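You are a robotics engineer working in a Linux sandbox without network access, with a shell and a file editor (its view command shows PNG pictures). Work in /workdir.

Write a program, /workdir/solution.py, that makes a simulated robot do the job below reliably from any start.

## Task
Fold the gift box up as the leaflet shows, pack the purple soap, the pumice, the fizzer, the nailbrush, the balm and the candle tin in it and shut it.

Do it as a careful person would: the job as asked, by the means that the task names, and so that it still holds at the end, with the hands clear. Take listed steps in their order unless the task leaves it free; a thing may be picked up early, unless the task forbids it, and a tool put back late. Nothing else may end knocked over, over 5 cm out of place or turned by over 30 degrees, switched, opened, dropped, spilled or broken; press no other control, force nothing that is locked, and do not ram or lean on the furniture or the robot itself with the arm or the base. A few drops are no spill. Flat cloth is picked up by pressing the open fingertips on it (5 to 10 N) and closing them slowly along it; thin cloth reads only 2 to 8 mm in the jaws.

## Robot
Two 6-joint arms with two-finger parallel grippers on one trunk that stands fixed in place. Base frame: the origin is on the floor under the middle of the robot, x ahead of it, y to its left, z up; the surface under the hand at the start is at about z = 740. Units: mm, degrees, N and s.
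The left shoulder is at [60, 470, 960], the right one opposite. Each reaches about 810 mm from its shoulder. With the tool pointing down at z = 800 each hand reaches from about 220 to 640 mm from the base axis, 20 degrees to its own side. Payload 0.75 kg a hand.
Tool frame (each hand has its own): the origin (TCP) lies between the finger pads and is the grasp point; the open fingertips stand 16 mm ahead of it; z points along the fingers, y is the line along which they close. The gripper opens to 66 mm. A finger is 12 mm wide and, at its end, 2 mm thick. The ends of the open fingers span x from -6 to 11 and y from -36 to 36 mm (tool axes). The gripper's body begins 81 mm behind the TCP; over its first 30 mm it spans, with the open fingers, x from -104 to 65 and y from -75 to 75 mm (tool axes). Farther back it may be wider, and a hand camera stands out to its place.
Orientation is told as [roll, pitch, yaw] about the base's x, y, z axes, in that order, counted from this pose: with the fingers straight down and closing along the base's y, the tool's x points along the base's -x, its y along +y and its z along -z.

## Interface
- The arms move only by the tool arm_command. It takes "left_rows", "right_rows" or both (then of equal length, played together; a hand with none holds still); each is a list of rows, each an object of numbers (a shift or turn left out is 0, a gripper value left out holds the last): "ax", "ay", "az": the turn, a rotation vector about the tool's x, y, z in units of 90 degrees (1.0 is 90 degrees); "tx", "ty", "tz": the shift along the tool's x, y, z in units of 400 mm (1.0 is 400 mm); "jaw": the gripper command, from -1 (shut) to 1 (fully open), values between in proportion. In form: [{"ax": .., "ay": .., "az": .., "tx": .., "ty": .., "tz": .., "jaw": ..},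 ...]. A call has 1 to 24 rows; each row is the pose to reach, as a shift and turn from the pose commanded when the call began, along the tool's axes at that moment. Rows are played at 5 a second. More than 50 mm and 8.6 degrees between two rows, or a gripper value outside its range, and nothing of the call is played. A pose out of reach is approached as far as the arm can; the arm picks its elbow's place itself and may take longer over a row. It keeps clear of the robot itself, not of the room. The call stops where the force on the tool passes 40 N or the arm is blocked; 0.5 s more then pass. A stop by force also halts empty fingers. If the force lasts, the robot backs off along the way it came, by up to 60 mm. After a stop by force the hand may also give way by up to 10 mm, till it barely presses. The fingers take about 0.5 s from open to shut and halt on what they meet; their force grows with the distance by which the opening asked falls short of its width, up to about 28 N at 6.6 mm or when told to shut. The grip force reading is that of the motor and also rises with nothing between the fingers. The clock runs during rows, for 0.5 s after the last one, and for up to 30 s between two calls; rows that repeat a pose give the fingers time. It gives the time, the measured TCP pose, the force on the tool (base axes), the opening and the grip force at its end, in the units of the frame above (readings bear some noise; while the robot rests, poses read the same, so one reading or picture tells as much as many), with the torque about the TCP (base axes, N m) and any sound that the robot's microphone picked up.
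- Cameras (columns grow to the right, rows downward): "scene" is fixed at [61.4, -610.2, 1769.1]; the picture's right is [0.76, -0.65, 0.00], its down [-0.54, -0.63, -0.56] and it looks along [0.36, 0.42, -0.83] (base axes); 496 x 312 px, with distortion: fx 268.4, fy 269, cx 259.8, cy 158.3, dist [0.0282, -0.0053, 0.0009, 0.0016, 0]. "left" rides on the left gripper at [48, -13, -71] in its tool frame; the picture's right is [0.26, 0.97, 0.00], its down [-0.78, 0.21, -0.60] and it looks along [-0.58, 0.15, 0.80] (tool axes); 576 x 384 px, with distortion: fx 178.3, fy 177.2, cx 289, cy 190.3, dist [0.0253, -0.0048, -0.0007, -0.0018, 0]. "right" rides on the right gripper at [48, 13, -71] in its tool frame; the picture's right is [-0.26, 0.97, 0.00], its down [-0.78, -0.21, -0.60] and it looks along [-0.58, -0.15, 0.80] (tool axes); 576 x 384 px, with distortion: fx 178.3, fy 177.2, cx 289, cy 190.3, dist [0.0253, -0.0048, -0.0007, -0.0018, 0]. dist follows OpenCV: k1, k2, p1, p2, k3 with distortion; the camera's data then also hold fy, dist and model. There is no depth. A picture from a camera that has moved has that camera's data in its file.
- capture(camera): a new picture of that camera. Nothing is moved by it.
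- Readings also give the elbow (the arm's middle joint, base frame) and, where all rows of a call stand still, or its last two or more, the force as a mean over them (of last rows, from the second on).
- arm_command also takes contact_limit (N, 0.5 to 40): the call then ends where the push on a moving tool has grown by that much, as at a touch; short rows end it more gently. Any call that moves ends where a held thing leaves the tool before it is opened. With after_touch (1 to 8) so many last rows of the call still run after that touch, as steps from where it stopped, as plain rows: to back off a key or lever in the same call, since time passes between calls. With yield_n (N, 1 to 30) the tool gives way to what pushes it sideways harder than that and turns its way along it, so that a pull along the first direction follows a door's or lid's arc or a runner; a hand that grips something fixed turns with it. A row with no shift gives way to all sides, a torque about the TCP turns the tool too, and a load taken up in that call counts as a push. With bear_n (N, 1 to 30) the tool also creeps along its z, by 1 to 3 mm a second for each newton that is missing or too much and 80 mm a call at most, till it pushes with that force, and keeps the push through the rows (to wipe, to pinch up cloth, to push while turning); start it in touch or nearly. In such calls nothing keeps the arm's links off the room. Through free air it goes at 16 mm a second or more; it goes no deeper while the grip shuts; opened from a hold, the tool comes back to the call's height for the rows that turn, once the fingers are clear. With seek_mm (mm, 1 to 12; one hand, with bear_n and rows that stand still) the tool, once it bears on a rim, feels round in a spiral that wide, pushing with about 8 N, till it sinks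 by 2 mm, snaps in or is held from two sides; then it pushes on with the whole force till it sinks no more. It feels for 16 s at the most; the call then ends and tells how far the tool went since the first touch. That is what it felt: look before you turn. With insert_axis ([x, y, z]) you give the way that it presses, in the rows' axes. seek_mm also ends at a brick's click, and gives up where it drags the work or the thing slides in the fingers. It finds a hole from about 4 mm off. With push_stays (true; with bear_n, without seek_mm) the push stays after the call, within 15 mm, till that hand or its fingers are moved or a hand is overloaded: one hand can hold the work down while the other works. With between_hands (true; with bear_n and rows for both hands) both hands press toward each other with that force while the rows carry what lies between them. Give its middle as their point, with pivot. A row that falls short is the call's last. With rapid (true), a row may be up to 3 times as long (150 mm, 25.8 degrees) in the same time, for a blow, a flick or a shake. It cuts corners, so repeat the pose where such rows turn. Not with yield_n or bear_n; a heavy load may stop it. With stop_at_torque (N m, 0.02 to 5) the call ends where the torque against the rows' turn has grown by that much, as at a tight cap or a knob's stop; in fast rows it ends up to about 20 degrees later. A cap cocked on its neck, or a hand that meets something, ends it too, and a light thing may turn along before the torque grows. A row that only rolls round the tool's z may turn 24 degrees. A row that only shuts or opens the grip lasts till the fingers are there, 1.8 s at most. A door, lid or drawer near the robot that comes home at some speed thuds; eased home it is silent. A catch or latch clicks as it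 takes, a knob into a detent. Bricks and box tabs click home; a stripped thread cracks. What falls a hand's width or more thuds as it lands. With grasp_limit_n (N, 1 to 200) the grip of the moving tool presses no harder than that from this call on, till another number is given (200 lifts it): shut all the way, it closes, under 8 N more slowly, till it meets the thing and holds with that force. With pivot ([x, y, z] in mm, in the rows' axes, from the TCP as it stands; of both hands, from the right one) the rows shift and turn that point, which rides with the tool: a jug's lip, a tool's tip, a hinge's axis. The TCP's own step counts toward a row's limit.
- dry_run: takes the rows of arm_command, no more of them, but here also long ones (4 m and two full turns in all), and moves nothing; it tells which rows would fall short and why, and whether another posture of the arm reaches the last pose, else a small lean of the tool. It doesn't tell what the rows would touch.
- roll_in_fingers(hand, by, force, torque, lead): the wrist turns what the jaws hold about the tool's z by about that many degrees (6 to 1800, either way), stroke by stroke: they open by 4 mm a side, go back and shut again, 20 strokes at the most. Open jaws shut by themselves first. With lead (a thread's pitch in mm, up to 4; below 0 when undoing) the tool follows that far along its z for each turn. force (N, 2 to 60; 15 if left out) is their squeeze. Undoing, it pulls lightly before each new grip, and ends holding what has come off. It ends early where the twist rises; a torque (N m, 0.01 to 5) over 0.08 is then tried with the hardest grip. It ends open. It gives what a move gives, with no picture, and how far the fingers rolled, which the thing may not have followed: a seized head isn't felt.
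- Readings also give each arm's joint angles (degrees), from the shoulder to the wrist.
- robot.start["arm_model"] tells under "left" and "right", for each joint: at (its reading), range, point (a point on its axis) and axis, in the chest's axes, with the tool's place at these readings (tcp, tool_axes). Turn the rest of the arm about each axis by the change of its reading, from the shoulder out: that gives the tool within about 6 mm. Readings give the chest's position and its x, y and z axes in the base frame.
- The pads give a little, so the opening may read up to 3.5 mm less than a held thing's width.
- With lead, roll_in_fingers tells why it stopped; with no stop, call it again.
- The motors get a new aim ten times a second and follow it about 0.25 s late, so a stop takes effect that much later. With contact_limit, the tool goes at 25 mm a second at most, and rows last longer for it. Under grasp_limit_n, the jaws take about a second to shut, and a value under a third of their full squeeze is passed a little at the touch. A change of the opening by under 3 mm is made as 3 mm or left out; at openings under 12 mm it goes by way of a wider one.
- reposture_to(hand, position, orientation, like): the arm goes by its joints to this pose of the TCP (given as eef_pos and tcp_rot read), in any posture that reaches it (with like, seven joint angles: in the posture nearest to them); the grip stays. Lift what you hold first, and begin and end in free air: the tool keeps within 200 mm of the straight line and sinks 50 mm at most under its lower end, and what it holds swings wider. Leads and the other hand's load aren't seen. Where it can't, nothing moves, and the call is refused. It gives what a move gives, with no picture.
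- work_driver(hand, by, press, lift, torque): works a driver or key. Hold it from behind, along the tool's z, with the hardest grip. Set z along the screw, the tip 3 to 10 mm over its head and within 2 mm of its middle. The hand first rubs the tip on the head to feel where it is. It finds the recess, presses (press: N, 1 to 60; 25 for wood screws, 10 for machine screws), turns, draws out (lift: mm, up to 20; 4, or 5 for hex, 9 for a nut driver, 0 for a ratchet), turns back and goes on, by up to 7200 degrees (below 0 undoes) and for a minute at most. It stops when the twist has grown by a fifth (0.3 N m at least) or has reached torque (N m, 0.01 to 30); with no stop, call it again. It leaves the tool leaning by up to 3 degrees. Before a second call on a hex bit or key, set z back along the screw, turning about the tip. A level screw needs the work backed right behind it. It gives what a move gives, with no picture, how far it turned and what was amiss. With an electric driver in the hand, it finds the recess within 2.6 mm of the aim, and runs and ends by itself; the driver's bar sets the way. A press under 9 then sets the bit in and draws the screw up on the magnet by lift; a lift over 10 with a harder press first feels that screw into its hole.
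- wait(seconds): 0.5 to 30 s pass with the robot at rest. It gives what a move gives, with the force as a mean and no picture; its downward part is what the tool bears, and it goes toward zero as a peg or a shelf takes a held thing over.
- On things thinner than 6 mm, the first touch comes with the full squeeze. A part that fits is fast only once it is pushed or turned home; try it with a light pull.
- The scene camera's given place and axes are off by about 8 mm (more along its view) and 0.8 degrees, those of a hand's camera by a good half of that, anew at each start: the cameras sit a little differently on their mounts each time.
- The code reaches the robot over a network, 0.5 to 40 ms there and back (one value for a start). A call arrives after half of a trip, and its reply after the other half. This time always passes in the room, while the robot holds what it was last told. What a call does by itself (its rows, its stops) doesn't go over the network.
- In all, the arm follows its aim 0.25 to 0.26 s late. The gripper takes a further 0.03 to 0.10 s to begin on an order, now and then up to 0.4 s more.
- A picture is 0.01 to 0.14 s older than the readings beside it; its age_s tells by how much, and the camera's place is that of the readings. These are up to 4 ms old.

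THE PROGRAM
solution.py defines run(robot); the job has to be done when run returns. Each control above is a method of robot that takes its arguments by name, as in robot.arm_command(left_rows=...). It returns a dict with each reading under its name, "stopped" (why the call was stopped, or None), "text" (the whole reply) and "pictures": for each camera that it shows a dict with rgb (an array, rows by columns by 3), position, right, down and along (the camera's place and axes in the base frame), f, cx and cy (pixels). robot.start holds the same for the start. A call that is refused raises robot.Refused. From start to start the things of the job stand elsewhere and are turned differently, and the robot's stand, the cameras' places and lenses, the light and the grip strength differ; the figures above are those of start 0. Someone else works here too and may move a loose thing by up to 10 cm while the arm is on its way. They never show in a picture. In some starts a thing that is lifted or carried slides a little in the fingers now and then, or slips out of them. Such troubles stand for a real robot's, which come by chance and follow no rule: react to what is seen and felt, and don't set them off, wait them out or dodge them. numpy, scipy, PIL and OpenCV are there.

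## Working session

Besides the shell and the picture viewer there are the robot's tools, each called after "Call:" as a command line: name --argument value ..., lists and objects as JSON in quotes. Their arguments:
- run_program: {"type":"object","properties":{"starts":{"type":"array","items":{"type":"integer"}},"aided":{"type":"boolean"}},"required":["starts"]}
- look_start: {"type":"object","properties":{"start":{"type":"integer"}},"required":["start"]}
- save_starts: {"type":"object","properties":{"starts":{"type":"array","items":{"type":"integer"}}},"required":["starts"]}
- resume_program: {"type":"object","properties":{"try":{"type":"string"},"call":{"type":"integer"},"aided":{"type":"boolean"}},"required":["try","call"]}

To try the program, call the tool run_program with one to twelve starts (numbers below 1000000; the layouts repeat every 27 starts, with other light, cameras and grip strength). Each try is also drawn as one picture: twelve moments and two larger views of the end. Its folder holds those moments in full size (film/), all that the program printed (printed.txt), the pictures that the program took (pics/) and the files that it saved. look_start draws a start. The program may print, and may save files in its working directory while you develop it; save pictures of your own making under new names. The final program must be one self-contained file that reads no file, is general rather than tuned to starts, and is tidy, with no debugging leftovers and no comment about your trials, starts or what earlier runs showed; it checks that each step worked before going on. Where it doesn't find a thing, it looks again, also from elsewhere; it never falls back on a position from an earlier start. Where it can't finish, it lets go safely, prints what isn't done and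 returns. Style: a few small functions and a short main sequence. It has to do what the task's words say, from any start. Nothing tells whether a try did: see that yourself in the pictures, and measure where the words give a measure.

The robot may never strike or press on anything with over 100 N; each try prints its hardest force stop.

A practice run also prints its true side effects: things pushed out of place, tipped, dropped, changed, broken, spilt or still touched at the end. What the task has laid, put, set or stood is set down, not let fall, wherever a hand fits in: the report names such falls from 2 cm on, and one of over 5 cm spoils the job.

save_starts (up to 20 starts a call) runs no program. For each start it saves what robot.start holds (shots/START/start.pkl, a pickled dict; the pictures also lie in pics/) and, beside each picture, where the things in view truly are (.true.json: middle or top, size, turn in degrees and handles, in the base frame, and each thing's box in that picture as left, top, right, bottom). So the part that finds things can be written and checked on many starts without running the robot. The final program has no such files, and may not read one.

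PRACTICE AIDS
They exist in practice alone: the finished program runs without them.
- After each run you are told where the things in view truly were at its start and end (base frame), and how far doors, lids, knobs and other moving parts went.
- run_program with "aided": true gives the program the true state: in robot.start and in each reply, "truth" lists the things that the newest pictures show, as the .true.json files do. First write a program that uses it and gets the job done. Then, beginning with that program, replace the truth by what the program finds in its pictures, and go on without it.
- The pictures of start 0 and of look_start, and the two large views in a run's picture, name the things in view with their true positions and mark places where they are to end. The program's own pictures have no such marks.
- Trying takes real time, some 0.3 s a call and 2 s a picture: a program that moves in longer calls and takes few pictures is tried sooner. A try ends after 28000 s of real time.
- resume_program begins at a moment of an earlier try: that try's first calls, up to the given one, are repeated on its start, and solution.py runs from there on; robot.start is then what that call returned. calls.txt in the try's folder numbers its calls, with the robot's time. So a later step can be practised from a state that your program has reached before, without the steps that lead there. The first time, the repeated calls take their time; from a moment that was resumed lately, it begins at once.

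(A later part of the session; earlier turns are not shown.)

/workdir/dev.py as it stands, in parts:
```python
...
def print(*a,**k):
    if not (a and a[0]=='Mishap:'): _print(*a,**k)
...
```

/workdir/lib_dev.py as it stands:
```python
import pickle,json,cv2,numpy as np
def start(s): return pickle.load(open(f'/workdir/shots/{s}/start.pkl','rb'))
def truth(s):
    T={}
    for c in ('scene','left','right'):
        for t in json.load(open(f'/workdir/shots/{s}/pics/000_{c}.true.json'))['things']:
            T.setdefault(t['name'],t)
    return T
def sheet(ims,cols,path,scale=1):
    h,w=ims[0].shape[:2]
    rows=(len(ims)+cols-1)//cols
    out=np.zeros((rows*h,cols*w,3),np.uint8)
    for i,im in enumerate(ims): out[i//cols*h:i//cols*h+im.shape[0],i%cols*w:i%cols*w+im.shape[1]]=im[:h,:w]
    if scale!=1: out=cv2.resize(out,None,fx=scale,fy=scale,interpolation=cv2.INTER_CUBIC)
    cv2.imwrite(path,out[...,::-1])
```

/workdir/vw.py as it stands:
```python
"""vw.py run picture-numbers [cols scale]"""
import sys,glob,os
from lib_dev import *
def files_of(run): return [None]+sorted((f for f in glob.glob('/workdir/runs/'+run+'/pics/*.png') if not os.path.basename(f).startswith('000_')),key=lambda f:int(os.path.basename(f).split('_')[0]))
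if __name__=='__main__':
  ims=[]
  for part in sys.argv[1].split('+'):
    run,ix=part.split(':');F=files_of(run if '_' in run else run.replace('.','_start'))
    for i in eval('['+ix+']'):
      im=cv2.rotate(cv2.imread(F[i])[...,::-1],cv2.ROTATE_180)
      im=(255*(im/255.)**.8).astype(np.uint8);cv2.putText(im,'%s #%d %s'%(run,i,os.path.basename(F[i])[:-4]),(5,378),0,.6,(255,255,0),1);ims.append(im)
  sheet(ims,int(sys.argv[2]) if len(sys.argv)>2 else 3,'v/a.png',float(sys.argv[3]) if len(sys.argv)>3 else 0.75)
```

Call:
run_program --starts '[427,428,429,430,431,432,433,434,435,436,437,438]'

```text
start 427: the program ran to its end; ended at 1433 s after 814 calls; force stops 0; side effects: none; picture: runs/097_start427/film.png
truly, at the start (base frame, mm): gift box middle [478.0, -2.0, 741.0], turned 16.0 degrees; purple soap middle [373.0, 434.0, 750.0], turned 21.0 degrees; gift box inside top [477.0, -1.0, 743.0], turned 16.0 degrees; pumice middle [659.0, 154.0, 750.0], turned 66.0 degrees; fizzer middle [483.0, -289.0, 749.0], turned -60.0 degrees; nailbrush middle [493.0, -457.0, 751.0], turned 162.0 degrees; balm middle [668.0, 279.0, 749.0], turned -42.0 degrees; candle tin middle [612.0, -432.0, 749.0], turned -168.0 degrees; gift box left front ear middle [402.0, -146.0, 741.0], turned to -0.0 degrees (shut 90.0, open 0.0); gift box left side middle [370.0, -33.0, 741.0], turned to 0.0 degrees (shut 90.0, open 0.0); gift box front wall middle [509.0, -115.0, 741.0], turned to -0.0 degrees (shut 90.0, open 0.0); gift box wall top middle [517.0, -143.0, 741.0], turned to -0.0 degrees (shut 90.0, open 0.0); gift box inner wall middle [525.0, -170.0, 741.0], turned to 0.0 degrees (shut 90.0, open 0.0); gift box left back ear middle [338.0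, 80.0, 741.0], turned to 0.0 degrees (shut 90.0, open 0.0); gift box back wall middle [446.0, 111.0, 741.0], turned to -0.0 degrees (shut 90.0, open 0.0); gift box right front ear middle [617.0, -85.0, 741.0], turned to -0.0 degrees (shut 90.0, open 0.0)
truly, at the end (base frame, mm): gift box wall top middle [389.0, -87.0, 793.0], turned to 86.3 degrees (shut 90.0, open 0.0); gift box front wall middle [388.0, -91.0, 767.0], turned to 89.5 degrees (shut 90.0, open 0.0); gift box inner wall middle [390.0, -84.0, 768.0], turned to 92.9 degrees (shut 90.0, open 0.0); gift box back wall middle [422.0, 91.0, 767.0], turned to 87.9 degrees (shut 90.0, open 0.0)
truly, parts that move: gift box left front ear turns from 90 (shut) to 0 (open) degrees: -0 at the start, -45.3 to 153.1 on the way, 89.6 at the end; gift box left side turns from 90 (shut) to 0 (open) degrees: 0 at the start, 0 to 153.6 on the way, 89.1 at the end; gift box front wall turns from 90 (shut) to 0 (open) degrees: -0 at the start, -0.2 to 90.6 on the way, 89.5 at the end; gift box wall top turns from 90 (shut) to 0 (open) degrees: -0 at the start, -0 to 90.4 on the way, 86.3 at the end; gift box inner wall turns from 90 (shut) to 0 (open) degrees: 0 at the start, 0 to 131.9 on the way, 92.9 at the end; gift box left back ear turns from 90 (shut) to 0 (open) degrees: 0 at the start, -45.7 to 153 on the way, 89.9 at the end; gift box back wall turns from 90 (shut) to 0 (open) degrees: -0 at the start, -0.6 to 87.9 on the way, 87.9 at the end; gift box right front ear turns from 90 (shut) to 0 (open) degrees: -0 at the start, -31.6 to 153.7 on the way, 89.6 at the end

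start 428: the program ran to its end; ended at 1454 s after 821 calls; force stops 1, the hardest at 40 N; side effects: none; picture: runs/097_start428/film.png
truly, at the start (base frame, mm): gift box middle [393.0, -47.0, 741.0], turned 14.0 degrees; purple soap middle [537.0, 235.0, 750.0], turned -164.0 degrees; gift box inside top [392.0, -46.0, 743.0], turned 14.0 degrees; pumice middle [439.0, 488.0, 750.0], turned -139.0 degrees; fizzer middle [634.0, -313.0, 749.0], turned 151.0 degrees; nailbrush middle [547.0, -304.0, 751.0], turned 4.0 degrees; balm middle [486.0, 337.0, 749.0], turned -56.0 degrees; candle tin middle [662.0, -427.0, 749.0], turned -30.0 degrees; gift box wall top middle [427.0, -189.0, 741.0], turned to -0.0 degrees (shut 90.0, open 0.0); gift box front wall middle [420.0, -161.0, 741.0], turned to -0.0 degrees (shut 90.0, open 0.0); gift box inner wall middle [434.0, -217.0, 741.0], turned to -0.0 degrees (shut 90.0, open 0.0); gift box left front ear middle [312.0, -188.0, 741.0], turned to -0.0 degrees (shut 90.0, open 0.0); gift box left side middle [284.0, -74.0, 741.0], turned to 0.0 degrees (shut 90.0, open 0.0); gift box right front ear middle [529.0, -135.0, 741.0], turned to -0.0 degrees (shut 90.0, open 0.0); gift box right side middle [502.0, -20.0, 741.0], turned to 0.0 degrees (shut 90.0, open 0.0); gift box left lid wing middle [238.0, 155.0, 741.0], turned to 0.0 degrees (shut 90.0, open 0.0)
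truly, at the end (base frame, mm): gift box inside top [410.0, 10.0, 743.0], turned -11.0 degrees; gift box wall top middle [393.0, -78.0, 793.0], turned to 84.2 degrees (shut 90.0, open 0.0); gift box back wall middle [427.0, 100.0, 767.0], turned to 87.6 degrees (shut 90.0, open 0.0); gift box front wall middle [392.0, -82.0, 767.0], turned to 89.5 degrees (shut 90.0, open 0.0); gift box inner wall middle [394.0, -75.0, 768.0], turned to 94.9 degrees (shut 90.0, open 0.0)
truly, parts that move: gift box wall top turns from 90 (shut) to 0 (open) degrees: -0 at the start, -0.1 to 86.6 on the way, 84.2 at the end; gift box front wall turns from 90 (shut) to 0 (open) degrees: -0 at the start, -0.2 to 90.6 on the way, 89.5 at the end; gift box inner wall turns from 90 (shut) to 0 (open) degrees: -0 at the start, -0 to 131.9 on the way, 94.9 at the end; gift box left front ear turns from 90 (shut) to 0 (open) degrees: -0 at the start, -41.4 to 153.6 on the way, 89.6 at the end; gift box left side turns from 90 (shut) to 0 (open) degrees: 0 at the start, 0 to 152.4 on the way, 88.9 at the end; gift box right front ear turns from 90 (shut) to 0 (open) degrees: -0 at the start, -30.1 to 153 on the way, 89.6 at the end; gift box right side turns from 90 (shut) to 0 (open) degrees: 0 at the start, 0 to 149.4 on the way, 88.9 at the end; gift box left lid wing turns from 90 (shut) to 0 (open) degrees: 0 at the start, 0 to 157.3 on the way, 90.9 at the end
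Mishap: the lid did not stay up
Mishap: stopped in row 7 (left hand): the force on the tool passed its limit at 40 N (the readings are from after the stop); the commanded pose is now the measured one

start 429: the program ran to its end; ended at 1521 s after 868 calls; force stops 0; side effects: none; picture: runs/097_start429/film.png
truly, at the start (base frame, mm): gift box middle [343.0, 85.0, 741.0], turned -173.0 degrees; purple soap middle [550.0, 518.0, 750.0], turned 18.0 degrees; gift box inside top [344.0, 83.0, 743.0], turned -173.0 degrees; pumice middle [442.0, 331.0, 750.0], turned 11.0 degrees; fizzer middle [288.0, -316.0, 749.0], turned 93.0 degrees; nailbrush middle [541.0, -317.0, 751.0], turned 138.0 degrees; balm middle [592.0, 297.0, 749.0], turned 79.0 degrees; candle tin middle [416.0, -317.0, 749.0], turned 3.0 degrees; gift box lid middle [372.0, -143.0, 741.0], turned to 0.0 degrees (shut 90.0, open 0.0); gift box right lid wing middle [271.0, -159.0, 741.0], turned to 0.0 degrees (shut 90.0, open 0.0); gift box back wall middle [358.0, -31.0, 741.0], turned to -0.0 degrees (shut 90.0, open 0.0); gift box right back ear middle [247.0, -45.0, 741.0], turned to 0.0 degrees (shut 90.0, open 0.0); gift box lid flap middle [385.0, -249.0, 741.0], turned to 0.0 degrees (shut 90.0, open 0.0); gift box left lid wing middle [473.0, -133.0, 741.0], turned to 0.0 degrees (shut 90.0, open 0.0); gift box left back ear middle [469.0, -17.0, 741.0], turned to 0.0 degrees (shut 90.0, open 0.0); gift box front wall middle [329.0, 201.0, 741.0], turned to -0.0 degrees (shut 90.0, open 0.0)
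truly, at the end (base frame, mm): gift box inside top [396.0, -10.0, 743.0], turned -169.0 degrees; gift box wall top middle [378.0, 78.0, 793.0], turned to 78.4 degrees (shut 90.0, open 0.0); gift box back wall middle [414.0, -99.0, 767.0], turned to 87.6 degrees (shut 90.0, open 0.0); gift box front wall middle [377.0, 81.0, 767.0], turned to 89.6 degrees (shut 90.0, open 0.0); gift box inner wall middle [379.0, 74.0, 769.0], turned to 100.6 degrees (shut 90.0, open 0.0)
truly, parts that move: gift box lid turns from 90 (shut) to 0 (open) degrees: 0 at the start, -0.3 to 94.2 on the way, 94.1 at the end; gift box right lid wing turns from 90 (shut) to 0 (open) degrees: 0 at the start, 0 to 157 on the way, 90.7 at the end; gift box back wall turns from 90 (shut) to 0 (open) degrees: -0 at the start, -0.9 to 87.6 on the way, 87.6 at the end; gift box right back ear turns from 90 (shut) to 0 (open) degrees: 0 at the start, -45.9 to 152.7 on the way, 89.4 at the end; gift box lid flap turns from 90 (shut) to 0 (open) degrees: 0 at the start, 0 to 140 on the way, 85.7 at the end; gift box left lid wing turns from 90 (shut) to 0 (open) degrees: 0 at the start, 0 to 159.8 on the way, 89.2 at the end; gift box left back ear turns from 90 (shut) to 0 (open) degrees: 0 at the start, -31.8 to 153.6 on the way, 89.4 at the end; gift box front wall turns from 90 (shut) to 0 (open) degrees: -0 at the start, -0.2 to 90.6 on the way, 89.6 at the end
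Mishap: stopped in row 3 (right hand): the held thing left the tool; the commanded pose is now the measured one
Mishap: the box does not lie as it did

start 430: the program ran to its end; ended at 1497 s after 843 calls; force stops 0; side effects: none; picture: runs/097_start430/film.png
truly, at the start (base frame, mm): gift box middle [416.0, -7.0, 741.0], turned 18.0 degrees; purple soap middle [675.0, 417.0, 750.0], turned -86.0 degrees; gift box inside top [416.0, -5.0, 743.0], turned 18.0 degrees; pumice middle [538.0, 305.0, 750.0], turned -53.0 degrees; fizzer middle [347.0, -353.0, 749.0], turned 145.0 degrees; nailbrush middle [657.0, -403.0, 751.0], turned -157.0 degrees; balm middle [478.0, 441.0, 749.0], turned -140.0 degrees; candle tin middle [480.0, -314.0, 749.0], turned 41.0 degrees; gift box right lid wing middle [440.0, 246.0, 741.0], turned to 0.0 degrees (shut 90.0, open 0.0); gift box lid middle [345.0, 211.0, 741.0], turned to 0.0 degrees (shut 90.0, open 0.0); gift box right back ear middle [486.0, 139.0, 741.0], turned to 0.0 degrees (shut 90.0, open 0.0); gift box back wall middle [380.0, 104.0, 741.0], turned to -0.0 degrees (shut 90.0, open 0.0); gift box lid flap middle [311.0, 313.0, 741.0], turned to 0.0 degrees (shut 90.0, open 0.0); gift box left front ear middle [347.0, -154.0, 741.0], turned to -0.0 degrees (shut 90.0, open 0.0); gift box left lid wing middle [247.0, 182.0, 741.0], turned to 0.0 degrees (shut 90.0, open 0.0); gift box wall top middle [462.0, -146.0, 741.0], turned to -0.0 degrees (shut 90.0, open 0.0)
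truly, at the end (base frame, mm): gift box inside top [402.0, 0.0, 743.0], turned -10.0 degrees; gift box wall top middle [386.0, -88.0, 793.0], turned to 87.2 degrees (shut 90.0, open 0.0); gift box front wall middle [385.0, -92.0, 767.0], turned to 89.4 degrees (shut 90.0, open 0.0); gift box lid flap middle [387.0, -80.0, 766.0], turned to 85.6 degrees (shut 90.0, open 0.0)
truly, parts that move: gift box right lid wing turns from 90 (shut) to 0 (open) degrees: 0 at the start, 0 to 159.2 on the way, 91.6 at the end; gift box lid turns from 90 (shut) to 0 (open) degrees: 0 at the start, -1.1 to 94.2 on the way, 94.2 at the end; gift box right back ear turns from 90 (shut) to 0 (open) degrees: 0 at the start, -31.3 to 153.2 on the way, 89.5 at the end; gift box back wall turns from 90 (shut) to 0 (open) degrees: -0 at the start, -1.7 to 87.6 on the way, 87.6 at the end; gift box lid flap turns from 90 (shut) to 0 (open) degrees: 0 at the start, 0 to 140.7 on the way, 85.6 at the end; gift box left front ear turns from 90 (shut) to 0 (open) degrees: -0 at the start, -41.9 to 154.1 on the way, 89.6 at the end; gift box left lid wing turns from 90 (shut) to 0 (open) degrees: 0 at the start, 0 to 158.9 on the way, 89 at the end; gift box wall top turns from 90 (shut) to 0 (open) degrees: -0 at the start, -0.1 to 88.5 on the way, 87.2 at the end

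start 431: the program ran to its end; ended at 1413 s after 790 calls; force stops 0; side effects: none; picture: runs/097_start431/film.png
truly, at the start (base frame, mm): gift box middle [421.0, -27.0, 741.0], turned -172.0 degrees; purple soap middle [391.0, 335.0, 750.0], turned -131.0 degrees; gift box inside top [421.0, -29.0, 743.0], turned -172.0 degrees; pumice middle [683.0, 271.0, 750.0], turned 43.0 degrees; fizzer middle [328.0, -386.0, 749.0], turned -83.0 degrees; nailbrush middle [516.0, -476.0, 751.0], turned -75.0 degrees; balm middle [490.0, 450.0, 749.0], turned -41.0 degrees; candle tin middle [612.0, -482.0, 749.0], turned -34.0 degrees; gift box right back ear middle [327.0, -159.0, 741.0], turned to 0.0 degrees (shut 90.0, open 0.0); gift box back wall middle [438.0, -143.0, 741.0], turned to -0.0 degrees (shut 90.0, open 0.0); gift box right lid wing middle [354.0, -272.0, 741.0], turned to 0.0 degrees (shut 90.0, open 0.0); gift box lid middle [454.0, -254.0, 741.0], turned to 0.0 degrees (shut 90.0, open 0.0); gift box right side middle [310.0, -44.0, 741.0], turned to 0.0 degrees (shut 90.0, open 0.0); gift box left back ear middle [549.0, -126.0, 741.0], turned to 0.0 degrees (shut 90.0, open 0.0); gift box right front ear middle [293.0, 73.0, 741.0], turned to -0.0 degrees (shut 90.0, open 0.0); gift box left lid wing middle [556.0, -243.0, 741.0], turned to 0.0 degrees (shut 90.0, open 0.0)
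truly, at the end (base frame, mm): gift box wall top middle [378.0, 74.0, 793.0], turned to 85.7 degrees (shut 90.0, open 0.0); gift box back wall middle [413.0, -104.0, 767.0], turned to 87.9 degrees (shut 90.0, open 0.0); gift box front wall middle [377.0, 77.0, 767.0], turned to 89.5 degrees (shut 90.0, open 0.0); gift box inner wall middle [379.0, 70.0, 768.0], turned to 93.5 degrees (shut 90.0, open 0.0)
truly, parts that move: gift box right back ear turns from 90 (shut) to 0 (open) degrees: 0 at the start, -47.4 to 153.3 on the way, 89.7 at the end; gift box back wall turns from 90 (shut) to 0 (open) degrees: -0 at the start, -0.6 to 87.9 on the way, 87.9 at the end; gift box right lid wing turns from 90 (shut) to 0 (open) degrees: 0 at the start, 0 to 158.1 on the way, 91.3 at the end; gift box lid turns from 90 (shut) to 0 (open) degrees: 0 at the start, -0.4 to 94.3 on the way, 94.3 at the end; gift box right side turns from 90 (shut) to 0 (open) degrees: 0 at the start, 0 to 154.1 on the way, 89.1 at the end; gift box left back ear turns from 90 (shut) to 0 (open) degrees: 0 at the start, -32.3 to 153.2 on the way, 89.7 at the end; gift box right front ear turns from 90 (shut) to 0 (open) degrees: -0 at the start, -47.1 to 153.3 on the way, 89.6 at the end; gift box left lid wing turns from 90 (shut) to 0 (open) degrees: 0 at the start, 0 to 160.7 on the way, 92.9 at the end
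Mishap: the lid did not stay up
Mishap: stopped in row 3 (right hand): the held thing left the tool; the commanded pose is now the measured one

start 432: the program ran to its end; ended at 1421 s after 796 calls; force stops 0; side effects: none; picture: runs/097_start432/film.png
truly, at the start (base frame, mm): gift box middle [390.0, 13.0, 741.0], turned 12.0 degrees; purple soap middle [550.0, 255.0, 750.0], turned 81.0 degrees; gift box inside top [389.0, 14.0, 743.0], turned 12.0 degrees; pumice middle [572.0, 496.0, 750.0], turned 145.0 degrees; fizzer middle [681.0, -171.0, 749.0], turned 29.0 degrees; nailbrush middle [674.0, -369.0, 751.0], turned 100.0 degrees; balm middle [423.0, 543.0, 749.0], turned 128.0 degrees; candle tin middle [529.0, -372.0, 749.0], turned -107.0 degrees; gift box wall top middle [420.0, -130.0, 741.0], turned to -0.0 degrees (shut 90.0, open 0.0); gift box inner wall middle [426.0, -158.0, 741.0], turned to 0.0 degrees (shut 90.0, open 0.0); gift box front wall middle [414.0, -102.0, 741.0], turned to -0.0 degrees (shut 90.0, open 0.0); gift box left front ear middle [304.0, -126.0, 741.0], turned to -0.0 degrees (shut 90.0, open 0.0); gift box right front ear middle [524.0, -79.0, 741.0], turned to -0.0 degrees (shut 90.0, open 0.0); gift box left side middle [280.0, -11.0, 741.0], turned to 0.0 degrees (shut 90.0, open 0.0); gift box back wall middle [365.0, 127.0, 741.0], turned to -0.0 degrees (shut 90.0, open 0.0); gift box left back ear middle [256.0, 104.0, 741.0], turned to 0.0 degrees (shut 90.0, open 0.0)
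truly, at the end (base frame, mm): gift box inside top [418.0, 0.0, 743.0], turned -9.0 degrees; gift box wall top middle [403.0, -89.0, 793.0], turned to 87.7 degrees (shut 90.0, open 0.0); gift box back wall middle [432.0, 90.0, 767.0], turned to 88.0 degrees (shut 90.0, open 0.0); gift box front wall middle [402.0, -92.0, 767.0], turned to 89.4 degrees (shut 90.0, open 0.0); gift box inner wall middle [404.0, -85.0, 768.0], turned to 91.5 degrees (shut 90.0, open 0.0); gift box lid flap middle [404.0, -81.0, 765.0], turned to 85.7 degrees (shut 90.0, open 0.0)
truly, parts that move: gift box wall top turns from 90 (shut) to 0 (open) degrees: -0 at the start, -0.3 to 89.9 on the way, 87.7 at the end; gift box inner wall turns from 90 (shut) to 0 (open) degrees: 0 at the start, -0.1 to 128.8 on the way, 91.5 at the end; gift box front wall turns from 90 (shut) to 0 (open) degrees: -0 at the start, -0.2 to 90.6 on the way, 89.4 at the end; gift box left front ear turns from 90 (shut) to 0 (open) degrees: -0 at the start, -46.6 to 153.1 on the way, 89.6 at the end; gift box right front ear turns from 90 (shut) to 0 (open) degrees: -0 at the start, -32.4 to 152.8 on the way, 89.6 at the end; gift box left side turns from 90 (shut) to 0 (open) degrees: 0 at the start, 0 to 154 on the way, 89.2 at the end; gift box back wall turns from 90 (shut) to 0 (open) degrees: -0 at the start, -0.9 to 88 on the way, 88 at the end; gift box left back ear turns from 90 (shut) to 0 (open) degrees: 0 at the start, -46.9 to 152.4 on the way, 89.5 at the end
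Mishap: the box does not lie as it did

start 433: the program ran to its end; ended at 1488 s after 843 calls; force stops 0; side effects: none; picture: runs/097_start433/film.png
truly, at the start (base frame, mm): gift box middle [373.0, -4.0, 741.0], turned 37.0 degrees; purple soap middle [493.0, 334.0, 750.0], turned 136.0 degrees; gift box inside top [372.0, -3.0, 743.0], turned 37.0 degrees; pumice middle [632.0, 357.0, 750.0], turned 140.0 degrees; fizzer middle [334.0, -420.0, 749.0], turned -132.0 degrees; nailbrush middle [441.0, -279.0, 751.0], turned 27.0 degrees; balm middle [538.0, 241.0, 749.0], turned 61.0 degrees; candle tin middle [639.0, -426.0, 749.0], turned -173.0 degrees; gift box left front ear middle [353.0, -165.0, 741.0], turned to -0.0 degrees (shut 90.0, open 0.0); gift box wall top middle [460.0, -121.0, 741.0], turned to -0.0 degrees (shut 90.0, open 0.0); gift box front wall middle [443.0, -98.0, 741.0], turned to -0.0 degrees (shut 90.0, open 0.0); gift box inner wall middle [477.0, -144.0, 741.0], turned to -0.0 degrees (shut 90.0, open 0.0); gift box left side middle [283.0, -71.0, 741.0], turned to 0.0 degrees (shut 90.0, open 0.0); gift box right front ear middle [533.0, -32.0, 741.0], turned to -0.0 degrees (shut 90.0, open 0.0); gift box right side middle [463.0, 63.0, 741.0], turned to -0.0 degrees (shut 90.0, open 0.0); gift box left back ear middle [213.0, 23.0, 741.0], turned to 0.0 degrees (shut 90.0, open 0.0)
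truly, at the end (base frame, mm): gift box wall top middle [396.0, -82.0, 793.0], turned to 89.1 degrees (shut 90.0, open 0.0); gift box front wall middle [395.0, -85.0, 767.0], turned to 89.4 degrees (shut 90.0, open 0.0); gift box back wall middle [428.0, 96.0, 767.0], turned to 87.9 degrees (shut 90.0, open 0.0); gift box inner wall middle [396.0, -78.0, 767.0], turned to 90.1 degrees (shut 90.0, open 0.0)
truly, parts that move: gift box left front ear turns from 90 (shut) to 0 (open) degrees: -0 at the start, -41.3 to 153.7 on the way, 89.6 at the end; gift box wall top turns from 90 (shut) to 0 (open) degrees: -0 at the start, -0.1 to 90.5 on the way, 89.1 at the end; gift box front wall turns from 90 (shut) to 0 (open) degrees: -0 at the start, -0.2 to 90.6 on the way, 89.4 at the end; gift box inner wall turns from 90 (shut) to 0 (open) degrees: -0 at the start, -0 to 129.9 on the way, 90.1 at the end; gift box left side turns from 90 (shut) to 0 (open) degrees: 0 at the start, 0 to 152.4 on the way, 89.2 at the end; gift box right front ear turns from 90 (shut) to 0 (open) degrees: -0 at the start, -30.8 to 154 on the way, 89.6 at the end; gift box right side turns from 90 (shut) to 0 (open) degrees: -0 at the start, -0 to 149.7 on the way, 89.2 at the end; gift box left back ear turns from 90 (shut) to 0 (open) degrees: 0 at the start, -41.7 to 153.1 on the way, 89.8 at the end

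start 434: the program ran to its end; ended at 1418 s after 794 calls; force stops 0; side effects: none; picture: runs/097_start434/film.png
truly, at the start (base frame, mm): gift box middle [474.0, -18.0, 741.0], turned 4.0 degrees; purple soap middle [344.0, 392.0, 750.0], turned -41.0 degrees; gift box inside top [474.0, -16.0, 743.0], turned 4.0 degrees; pumice middle [665.0, 307.0, 750.0], turned -17.0 degrees; fizzer middle [360.0, -296.0, 749.0], turned 33.0 degrees; nailbrush middle [480.0, -372.0, 751.0], turned -58.0 degrees; balm middle [708.0, 427.0, 749.0], turned -127.0 degrees; candle tin middle [495.0, -525.0, 749.0], turned 144.0 degrees; gift box left lid wing middle [357.0, 208.0, 741.0], turned to 0.0 degrees (shut 90.0, open 0.0); gift box lid middle [459.0, 211.0, 741.0], turned to 0.0 degrees (shut 90.0, open 0.0); gift box left back ear middle [355.0, 92.0, 741.0], turned to 0.0 degrees (shut 90.0, open 0.0); gift box back wall middle [467.0, 99.0, 741.0], turned to -0.0 degrees (shut 90.0, open 0.0); gift box left front ear middle [370.0, -142.0, 741.0], turned to -0.0 degrees (shut 90.0, open 0.0); gift box lid flap middle [452.0, 318.0, 741.0], turned to 0.0 degrees (shut 90.0, open 0.0); gift box left side middle [362.0, -25.0, 741.0], turned to 0.0 degrees (shut 90.0, open 0.0); gift box right lid wing middle [561.0, 221.0, 741.0], turned to 0.0 degrees (shut 90.0, open 0.0)
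truly, at the end (base frame, mm): gift box inside top [408.0, 2.0, 743.0], turned -12.0 degrees; gift box wall top middle [390.0, -86.0, 793.0], turned to 88.9 degrees (shut 90.0, open 0.0); gift box front wall middle [389.0, -90.0, 767.0], turned to 89.4 degrees (shut 90.0, open 0.0)
truly, parts that move: gift box left lid wing turns from 90 (shut) to 0 (open) degrees: 0 at the start, 0 to 156.6 on the way, 90.6 at the end; gift box lid turns from 90 (shut) to 0 (open) degrees: 0 at the start, -1.9 to 94.1 on the way, 94.1 at the end; gift box left back ear turns from 90 (shut) to 0 (open) degrees: 0 at the start, -44.6 to 152.3 on the way, 89.4 at the end; gift box back wall turns from 90 (shut) to 0 (open) degrees: -0 at the start, -0.5 to 87.6 on the way, 87.6 at the end; gift box left front ear turns from 90 (shut) to 0 (open) degrees: -0 at the start, -44.2 to 152.6 on the way, 89.6 at the end; gift box lid flap turns from 90 (shut) to 0 (open) degrees: 0 at the start, 0 to 140.5 on the way, 85.7 at the end; gift box left side turns from 90 (shut) to 0 (open) degrees: 0 at the start, 0 to 153.3 on the way, 89.2 at the end; gift box right lid wing turns from 90 (shut) to 0 (open) degrees: 0 at the start, 0 to 158.8 on the way, 91.7 at the end
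Mishap: the lid did not stay up

start 435: the program ran to its end; ended at 1460 s after 821 calls; force stops 0; side effects: none; picture: runs/097_start435/film.png
truly, at the start (base frame, mm): gift box middle [406.0, -24.0, 741.0], turned 26.0 degrees; purple soap middle [375.0, 402.0, 750.0], turned 12.0 degrees; gift box inside top [405.0, -22.0, 743.0], turned 26.0 degrees; pumice middle [665.0, 451.0, 750.0], turned 70.0 degrees; fizzer middle [601.0, -268.0, 749.0], turned 37.0 degrees; nailbrush middle [692.0, -348.0, 751.0], turned 19.0 degrees; balm middle [535.0, 282.0, 749.0], turned 16.0 degrees; candle tin middle [532.0, -454.0, 749.0], turned 9.0 degrees; gift box left front ear middle [357.0, -179.0, 741.0], turned to -0.0 degrees (shut 90.0, open 0.0); gift box lid middle [305.0, 182.0, 741.0], turned to -0.0 degrees (shut 90.0, open 0.0); gift box back wall middle [354.0, 81.0, 741.0], turned to -0.0 degrees (shut 90.0, open 0.0); gift box right lid wing middle [395.0, 230.0, 741.0], turned to 0.0 degrees (shut 90.0, open 0.0); gift box wall top middle [470.0, -155.0, 741.0], turned to -0.0 degrees (shut 90.0, open 0.0); gift box left lid wing middle [212.0, 140.0, 741.0], turned to 0.0 degrees (shut 90.0, open 0.0); gift box front wall middle [457.0, -129.0, 741.0], turned to -0.0 degrees (shut 90.0, open 0.0); gift box inner wall middle [483.0, -181.0, 741.0], turned to -0.0 degrees (shut 90.0, open 0.0)
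truly, at the end (base frame, mm): gift box back wall middle [429.0, 101.0, 767.0], turned to 88.1 degrees (shut 90.0, open 0.0); gift box wall top middle [394.0, -77.0, 793.0], turned to 87.3 degrees (shut 90.0, open 0.0); gift box front wall middle [394.0, -80.0, 767.0], turned to 89.4 degrees (shut 90.0, open 0.0); gift box inner wall middle [395.0, -73.0, 768.0], turned to 91.9 degrees (shut 90.0, open 0.0)
truly, parts that move: gift box left front ear turns from 90 (shut) to 0 (open) degrees: -0 at the start, -43 to 153.2 on the way, 89.6 at the end; gift box lid turns from 90 (shut) to 0 (open) degrees: -0 at the start, -1.1 to 94.1 on the way, 94.1 at the end; gift box back wall turns from 90 (shut) to 0 (open) degrees: -0 at the start, -0.9 to 88.1 on the way, 88.1 at the end; gift box right lid wing turns from 90 (shut) to 0 (open) degrees: 0 at the start, 0 to 159.3 on the way, 91 at the end; gift box wall top turns from 90 (shut) to 0 (open) degrees: -0 at the start, -0.2 to 89.8 on the way, 87.3 at the end; gift box left lid wing turns from 90 (shut) to 0 (open) degrees: 0 at the start, 0 to 157.5 on the way, 90.9 at the end; gift box front wall turns from 90 (shut) to 0 (open) degrees: -0 at the start, -0.2 to 90.6 on the way, 89.4 at the end; gift box inner wall turns from 90 (shut) to 0 (open) degrees: -0 at the start, -0.1 to 131.3 on the way, 91.9 at the end
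Mishap: the box does not lie as it did

start 436: the program ran to its end; ended at 1480 s after 827 calls; force stops 0; side effects: none; picture: runs/097_start436/film.png
truly, at the start (base frame, mm): gift box middle [451.0, -92.0, 741.0], turned 4.0 degrees; purple soap middle [583.0, 232.0, 750.0], turned 117.0 degrees; gift box inside top [450.0, -90.0, 743.0], turned 4.0 degrees; pumice middle [561.0, 407.0, 750.0], turned 126.0 degrees; fizzer middle [314.0, -347.0, 749.0], turned 27.0 degrees; nailbrush middle [443.0, -407.0, 751.0], turned 15.0 degrees; balm middle [476.0, 361.0, 749.0], turned -48.0 degrees; candle tin middle [617.0, -345.0, 749.0], turned -87.0 degrees; gift box left front ear middle [347.0, -217.0, 741.0], turned to -0.0 degrees (shut 90.0, open 0.0); gift box left lid wing middle [333.0, 133.0, 741.0], turned to 0.0 degrees (shut 90.0, open 0.0); gift box front wall middle [459.0, -209.0, 741.0], turned to -0.0 degrees (shut 90.0, open 0.0); gift box wall top middle [461.0, -237.0, 741.0], turned to -0.0 degrees (shut 90.0, open 0.0); gift box left side middle [339.0, -99.0, 741.0], turned to 0.0 degrees (shut 90.0, open 0.0); gift box left back ear middle [331.0, 17.0, 741.0], turned to 0.0 degrees (shut 90.0, open 0.0); gift box inner wall middle [463.0, -266.0, 741.0], turned to 0.0 degrees (shut 90.0, open 0.0); gift box lid middle [435.0, 137.0, 741.0], turned to 0.0 degrees (shut 90.0, open 0.0)
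truly, at the end (base frame, mm): gift box inside top [414.0, 3.0, 743.0], turned -11.0 degrees; gift box wall top middle [397.0, -85.0, 793.0], turned to 87.5 degrees (shut 90.0, open 0.0); gift box back wall middle [431.0, 93.0, 767.0], turned to 87.7 degrees (shut 90.0, open 0.0); gift box front wall middle [396.0, -89.0, 767.0], turned to 89.4 degrees (shut 90.0, open 0.0); gift box inner wall middle [397.0, -82.0, 768.0], turned to 91.7 degrees (shut 90.0, open 0.0)
truly, parts that move: gift box left front ear turns from 90 (shut) to 0 (open) degrees: -0 at the start, -42.1 to 154.3 on the way, 89.6 at the end; gift box left lid wing turns from 90 (shut) to 0 (open) degrees: 0 at the start, 0 to 159.1 on the way, 91.9 at the end; gift box front wall turns from 90 (shut) to 0 (open) degrees: -0 at the start, -0.2 to 90.6 on the way, 89.4 at the end; gift box wall top turns from 90 (shut) to 0 (open) degrees: -0 at the start, -0.1 to 89.9 on the way, 87.5 at the end; gift box left side turns from 90 (shut) to 0 (open) degrees: 0 at the start, 0 to 152.6 on the way, 89.6 at the end; gift box left back ear turns from 90 (shut) to 0 (open) degrees: 0 at the start, -42.5 to 152.4 on the way, 89.5 at the end; gift box inner wall turns from 90 (shut) to 0 (open) degrees: 0 at the start, 0 to 132.3 on the way, 91.7 at the end; gift box lid turns from 90 (shut) to 0 (open) degrees: 0 at the start, -1.3 to 94.4 on the way, 94.4 at the end

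start 437: the program ran to its end; ended at 1452 s after 840 calls; force stops 1, the hardest at 40 N; side effects: none; picture: runs/097_start437/film.png
truly, at the start (base frame, mm): gift box middle [377.0, -16.0, 741.0], turned 29.0 degrees; purple soap middle [510.0, 285.0, 750.0], turned 171.0 degrees; gift box inside top [376.0, -14.0, 743.0], turned 29.0 degrees; pumice middle [414.0, 361.0, 750.0], turned 137.0 degrees; fizzer middle [418.0, -518.0, 749.0], turned -70.0 degrees; nailbrush middle [401.0, -311.0, 751.0], turned 23.0 degrees; balm middle [616.0, 198.0, 749.0], turned 84.0 degrees; candle tin middle [506.0, -274.0, 749.0], turned 169.0 degrees; gift box left front ear middle [335.0, -173.0, 741.0], turned to -0.0 degrees (shut 90.0, open 0.0); gift box left side middle [279.0, -70.0, 741.0], turned to 0.0 degrees (shut 90.0, open 0.0); gift box back wall middle [321.0, 87.0, 741.0], turned to -0.0 degrees (shut 90.0, open 0.0); gift box front wall middle [433.0, -118.0, 741.0], turned to -0.0 degrees (shut 90.0, open 0.0); gift box lid middle [267.0, 185.0, 741.0], turned to -0.0 degrees (shut 90.0, open 0.0); gift box wall top middle [447.0, -144.0, 741.0], turned to -0.0 degrees (shut 90.0, open 0.0); gift box right back ear middle [419.0, 141.0, 741.0], turned to 0.0 degrees (shut 90.0, open 0.0); gift box right lid wing middle [354.0, 237.0, 741.0], turned to 0.0 degrees (shut 90.0, open 0.0)
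truly, at the end (base frame, mm): gift box inside top [407.0, -3.0, 743.0], turned -12.0 degrees; gift box wall top middle [389.0, -91.0, 793.0], turned to 85.4 degrees (shut 90.0, open 0.0); gift box front wall middle [388.0, -94.0, 767.0], turned to 89.5 degrees (shut 90.0, open 0.0); gift box left back ear middle [367.0, 94.0, 767.0], turned to 89.9 degrees (shut 90.0, open 0.0); gift box inner wall middle [390.0, -87.0, 768.0], turned to 93.7 degrees (shut 90.0, open 0.0); gift box back wall middle [425.0, 86.0, 767.0], turned to 87.9 degrees (shut 90.0, open 0.0)
truly, parts that move: gift box left front ear turns from 90 (shut) to 0 (open) degrees: -0 at the start, -48.4 to 153 on the way, 89.6 at the end; gift box left side turns from 90 (shut) to 0 (open) degrees: 0 at the start, 0 to 154.6 on the way, 89 at the end; gift box back wall turns from 90 (shut) to 0 (open) degrees: -0 at the start, -0.8 to 87.9 on the way, 87.9 at the end; gift box front wall turns from 90 (shut) to 0 (open) degrees: -0 at the start, -0.2 to 90.6 on the way, 89.5 at the end; gift box lid turns from 90 (shut) to 0 (open) degrees: -0 at the start, -2.2 to 94.2 on the way, 94.2 at the end; gift box wall top turns from 90 (shut) to 0 (open) degrees: -0 at the start, -0.4 to 86.7 on the way, 85.4 at the end; gift box right back ear turns from 90 (shut) to 0 (open) degrees: 0 at the start, -32.2 to 154 on the way, 89.9 at the end; gift box right lid wing turns from 90 (shut) to 0 (open) degrees: 0 at the start, 0 to 160.1 on the way, 90.6 at the end
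Mishap: stopped in row 2 (left hand): the force on the tool passed its limit at 40 N (the readings are from after the stop); the commanded pose is now the measured one
Mishap: the box does not lie as it did

start 438: the program ran to its end; ended at 1558 s after 881 calls; force stops 0; side effects: none; picture: runs/097_start438/film.png
truly, at the start (base frame, mm): gift box middle [431.0, -90.0, 741.0], turned 8.0 degrees; purple soap middle [423.0, 447.0, 750.0], turned -131.0 degrees; gift box inside top [431.0, -88.0, 743.0], turned 8.0 degrees; pumice middle [649.0, 425.0, 750.0], turned 123.0 degrees; fizzer middle [434.0, -394.0, 749.0], turned 21.0 degrees; nailbrush middle [367.0, -473.0, 751.0], turned -153.0 degrees; balm middle [597.0, 263.0, 749.0], turned -100.0 degrees; candle tin middle [525.0, -358.0, 749.0], turned 70.0 degrees; gift box wall top middle [451.0, -234.0, 741.0], turned to -0.0 degrees (shut 90.0, open 0.0); gift box inner wall middle [455.0, -263.0, 741.0], turned to 0.0 degrees (shut 90.0, open 0.0); gift box front wall middle [447.0, -206.0, 741.0], turned to -0.0 degrees (shut 90.0, open 0.0); gift box left front ear middle [336.0, -221.0, 741.0], turned to -0.0 degrees (shut 90.0, open 0.0); gift box right front ear middle [558.0, -191.0, 741.0], turned to -0.0 degrees (shut 90.0, open 0.0); gift box left side middle [320.0, -105.0, 741.0], turned to 0.0 degrees (shut 90.0, open 0.0); gift box left lid wing middle [298.0, 127.0, 741.0], turned to 0.0 degrees (shut 90.0, open 0.0); gift box lid middle [399.0, 137.0, 741.0], turned to 0.0 degrees (shut 90.0, open 0.0)
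truly, at the end (base frame, mm): gift box wall top middle [394.0, -86.0, 793.0], turned to 87.5 degrees (shut 90.0, open 0.0); gift box front wall middle [394.0, -89.0, 767.0], turned to 89.4 degrees (shut 90.0, open 0.0); gift box back wall middle [425.0, 92.0, 767.0], turned to 87.7 degrees (shut 90.0, open 0.0); gift box inner wall middle [395.0, -82.0, 768.0], turned to 91.7 degrees (shut 90.0, open 0.0)
truly, parts that move: gift box wall top turns from 90 (shut) to 0 (open) degrees: -0 at the start, -0.1 to 88.6 on the way, 87.5 at the end; gift box inner wall turns from 90 (shut) to 0 (open) degrees: 0 at the start, 0 to 131.1 on the way, 91.7 at the end; gift box front wall turns from 90 (shut) to 0 (open) degrees: -0 at the start, -0.3 to 90.6 on the way, 89.4 at the end; gift box left front ear turns from 90 (shut) to 0 (open) degrees: -0 at the start, -40.6 to 153.4 on the way, 89.6 at the end; gift box right front ear turns from 90 (shut) to 0 (open) degrees: -0 at the start, -30.6 to 153.5 on the way, 89.6 at the end; gift box left side turns from 90 (shut) to 0 (open) degrees: 0 at the start, 0 to 152.2 on the way, 89.1 at the end; gift box left lid wing turns from 90 (shut) to 0 (open) degrees: 0 at the start, 0 to 158.4 on the way, 91.3 at the end; gift box lid turns from 90 (shut) to 0 (open) degrees: 0 at the start, -3 to 94.4 on the way, 94.4 at the end
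Mishap: the candle tin is not held well
Mishap: the wing- is not between the fingers
```

```bash
cd /workdir; cp solution.py old/solution_097.py; cp -r src old/src_097; cat inbox.py; python3 inbox.py 097
```

```text
"""inbox.py NNN : the picture after the last thing was packed, and the last picture, of each start of a run"""
import sys,glob,os,cv2,numpy as np
from lib_dev import sheet
from vw import files_of
ims=[]
for d in sorted(glob.glob('/workdir/runs/%s_start*'%sys.argv[1])):
    run=os.path.basename(d);F=files_of(run)
    calls=[l.split()[-1] for l in open(d+'/calls.txt') if l[0].isdigit()]
    w=max(i for i,c in enumerate(calls[:-1]) if c=='wait' and calls[i+1]!='capture')
    n=sum(c=='capture' for c in calls[:w])
    im=cv2.rotate(cv2.imread(F[n-1])[...,::-1],cv2.ROTATE_180)
    im=(255*(im/255.)**.8).astype(np.uint8);cv2.putText(im,run,(5,378),0,.7,(255,255,0),2);ims.append(im)
sheet(ims,3,'v/a.png',0.75)
```

View /workdir/v/a.png

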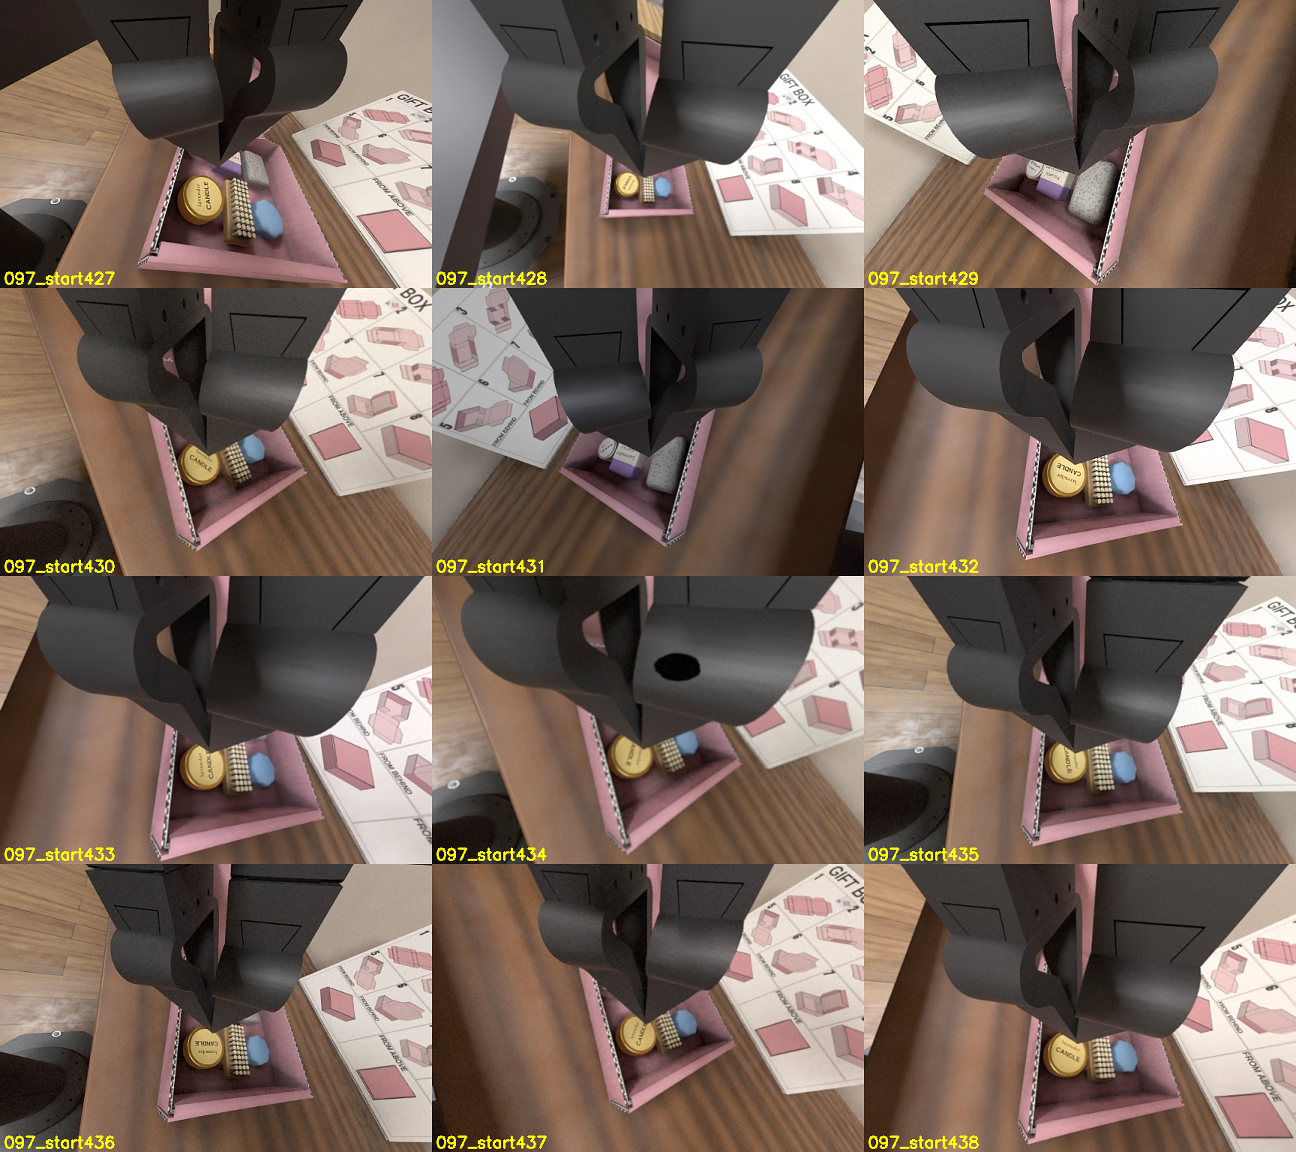

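```bash
cd /workdir; sed -i 's/F\[n-1\]/F[n-2]/' inbox.py; python3 inbox.py 097; ls runs/097_start429/film | tr '\n' ' '
```

```text
00_0s.png 01_37s.png 02_104s.png 03_164s.png 04_241s.png 05_372s.png 06_516s.png 07_796s.png 08_931s.png 09_1088s.png 10_1341s.png 11_1521s.png 
```

View /workdir/v/a.png

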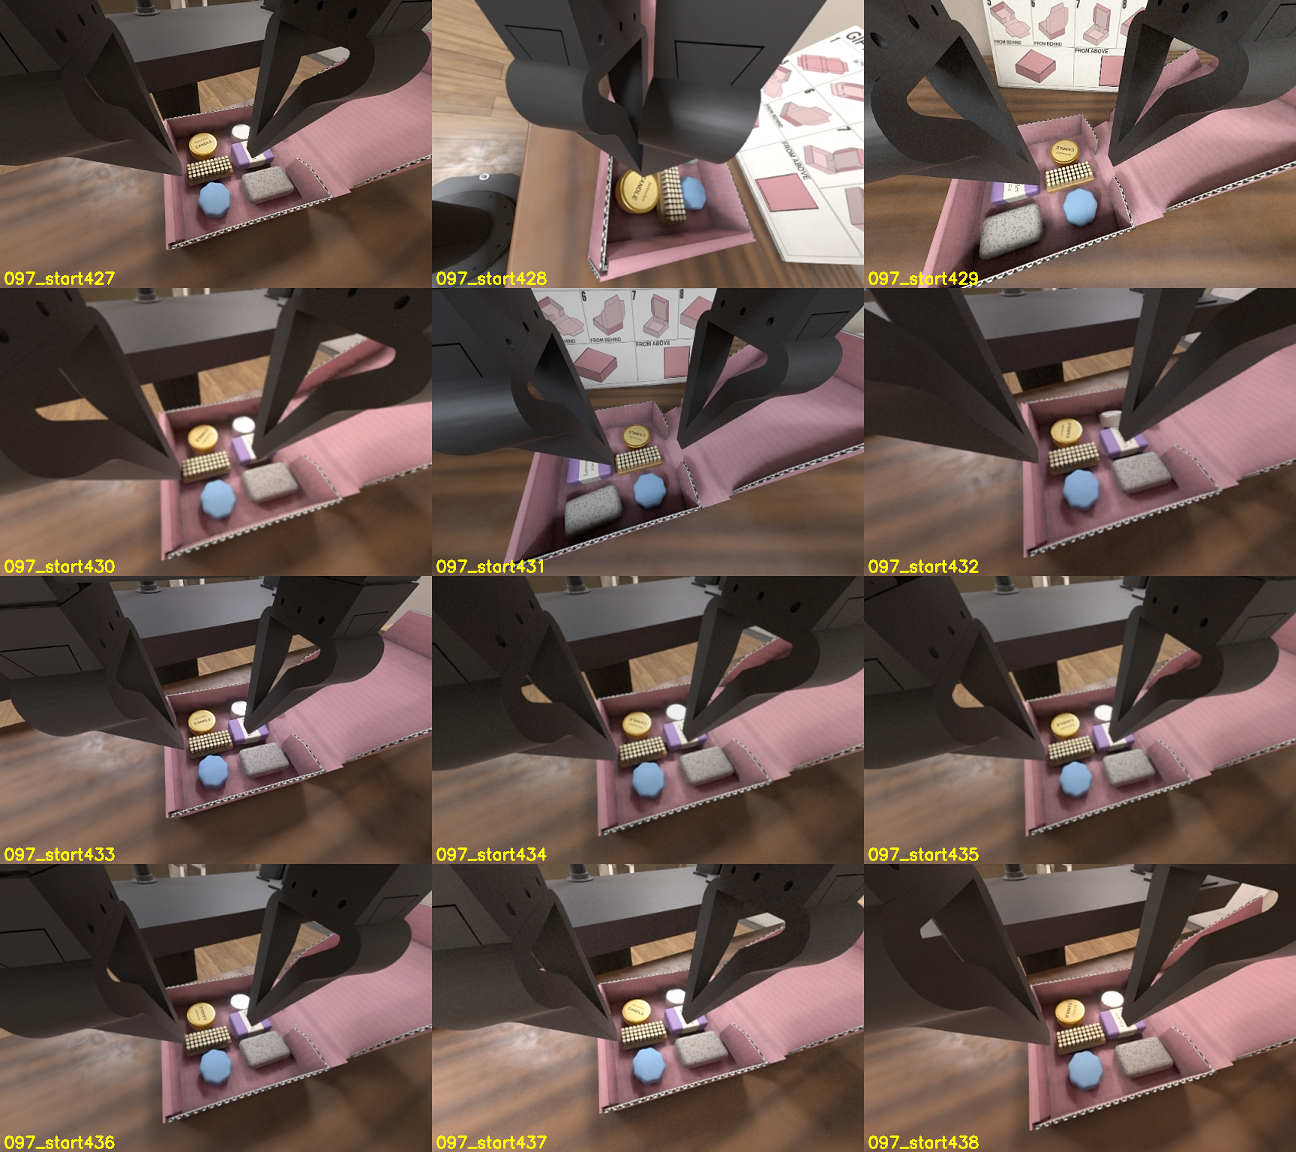

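```bash
cd /workdir; python3 - <<'E'
import glob,cv2,numpy as np,os
from lib_dev import sheet
ims=[]
for d in sorted(glob.glob('runs/097_start*')):
    im=cv2.imread(sorted(glob.glob(d+'/film/*.png'))[-1])[...,::-1].copy()
    cv2.putText(im,d[-3:],(5,25),0,.9,(255,255,0),2);ims.append(im)
print(ims[0].shape)
sheet(ims,4,'v/b.png',420/ims[0].shape[1])
E
tail -62 runs/097_start428/calls.txt | awk '{printf "%s:%s:%s ",$1,$2,substr($4,1,4)}'; python3 - <<'E'
import sys;sys.path.insert(0,'/workdir')
from vw import files_of
print(len(files_of('097_start428'))-1,len(files_of('097_start429'))-1)
E
```

```text
(400, 640, 3)
760:1347.2:arm_ 761:1348.4:arm_ 762:1349.5:arm_ 763:1351.7:arm_ 764:1352.9:arm_ 765:1358.2:arm_ 766:1362.2:arm_ 767:1362.2:capt 768:1363.4:arm_ 769:1364.6:arm_ 770:1365.5:arm_ 771:1366.5:arm_ 772:1367.4:arm_ 773:1369.0:arm_ 774:1370.5:arm_ 775:1371.7:arm_ 776:1371.7:capt 777:1377.2:arm_ 778:1378.8:arm_ 779:1379.5:repo 780:1382.5:arm_ 781:1384.2:arm_ 782:1384.3:capt 783:1385.7:arm_ 784:1387.7:arm_ 785:1389.2:arm_ 786:1391.0:arm_ 787:1392.5:arm_ 788:1392.5:capt 789:1393.4:repo 790:1394.2:repo 791:1399.6:arm_ 792:1403.3:arm_ 793:1405.7:arm_ 794:1407.2:arm_ 795:1407.3:capt 796:1410.3:arm_ 797:1415.7:arm_ 798:1417.2:arm_ 799:1419.0:arm_ 800:1420.5:arm_ 801:1422.9:arm_ 802:1425.2:arm_ 803:1427.0:arm_ 804:1428.2:arm_ 805:1429.2:arm_ 806:1431.7:wait 807:1434.3:arm_ 808:1435.5:arm_ 809:1437.0:arm_ 810:1437.0:capt 811:1437.1:capt 812:1443.6:arm_ 813:1447.2:arm_ 814:1448.2:wait 815:1448.2:capt 816:1448.6:capt 817:1451.6:arm_ 818:1452.6:wait 819:1452.7:capt 820:1452.8:capt 821:1454.3:arm_ 140 165
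```

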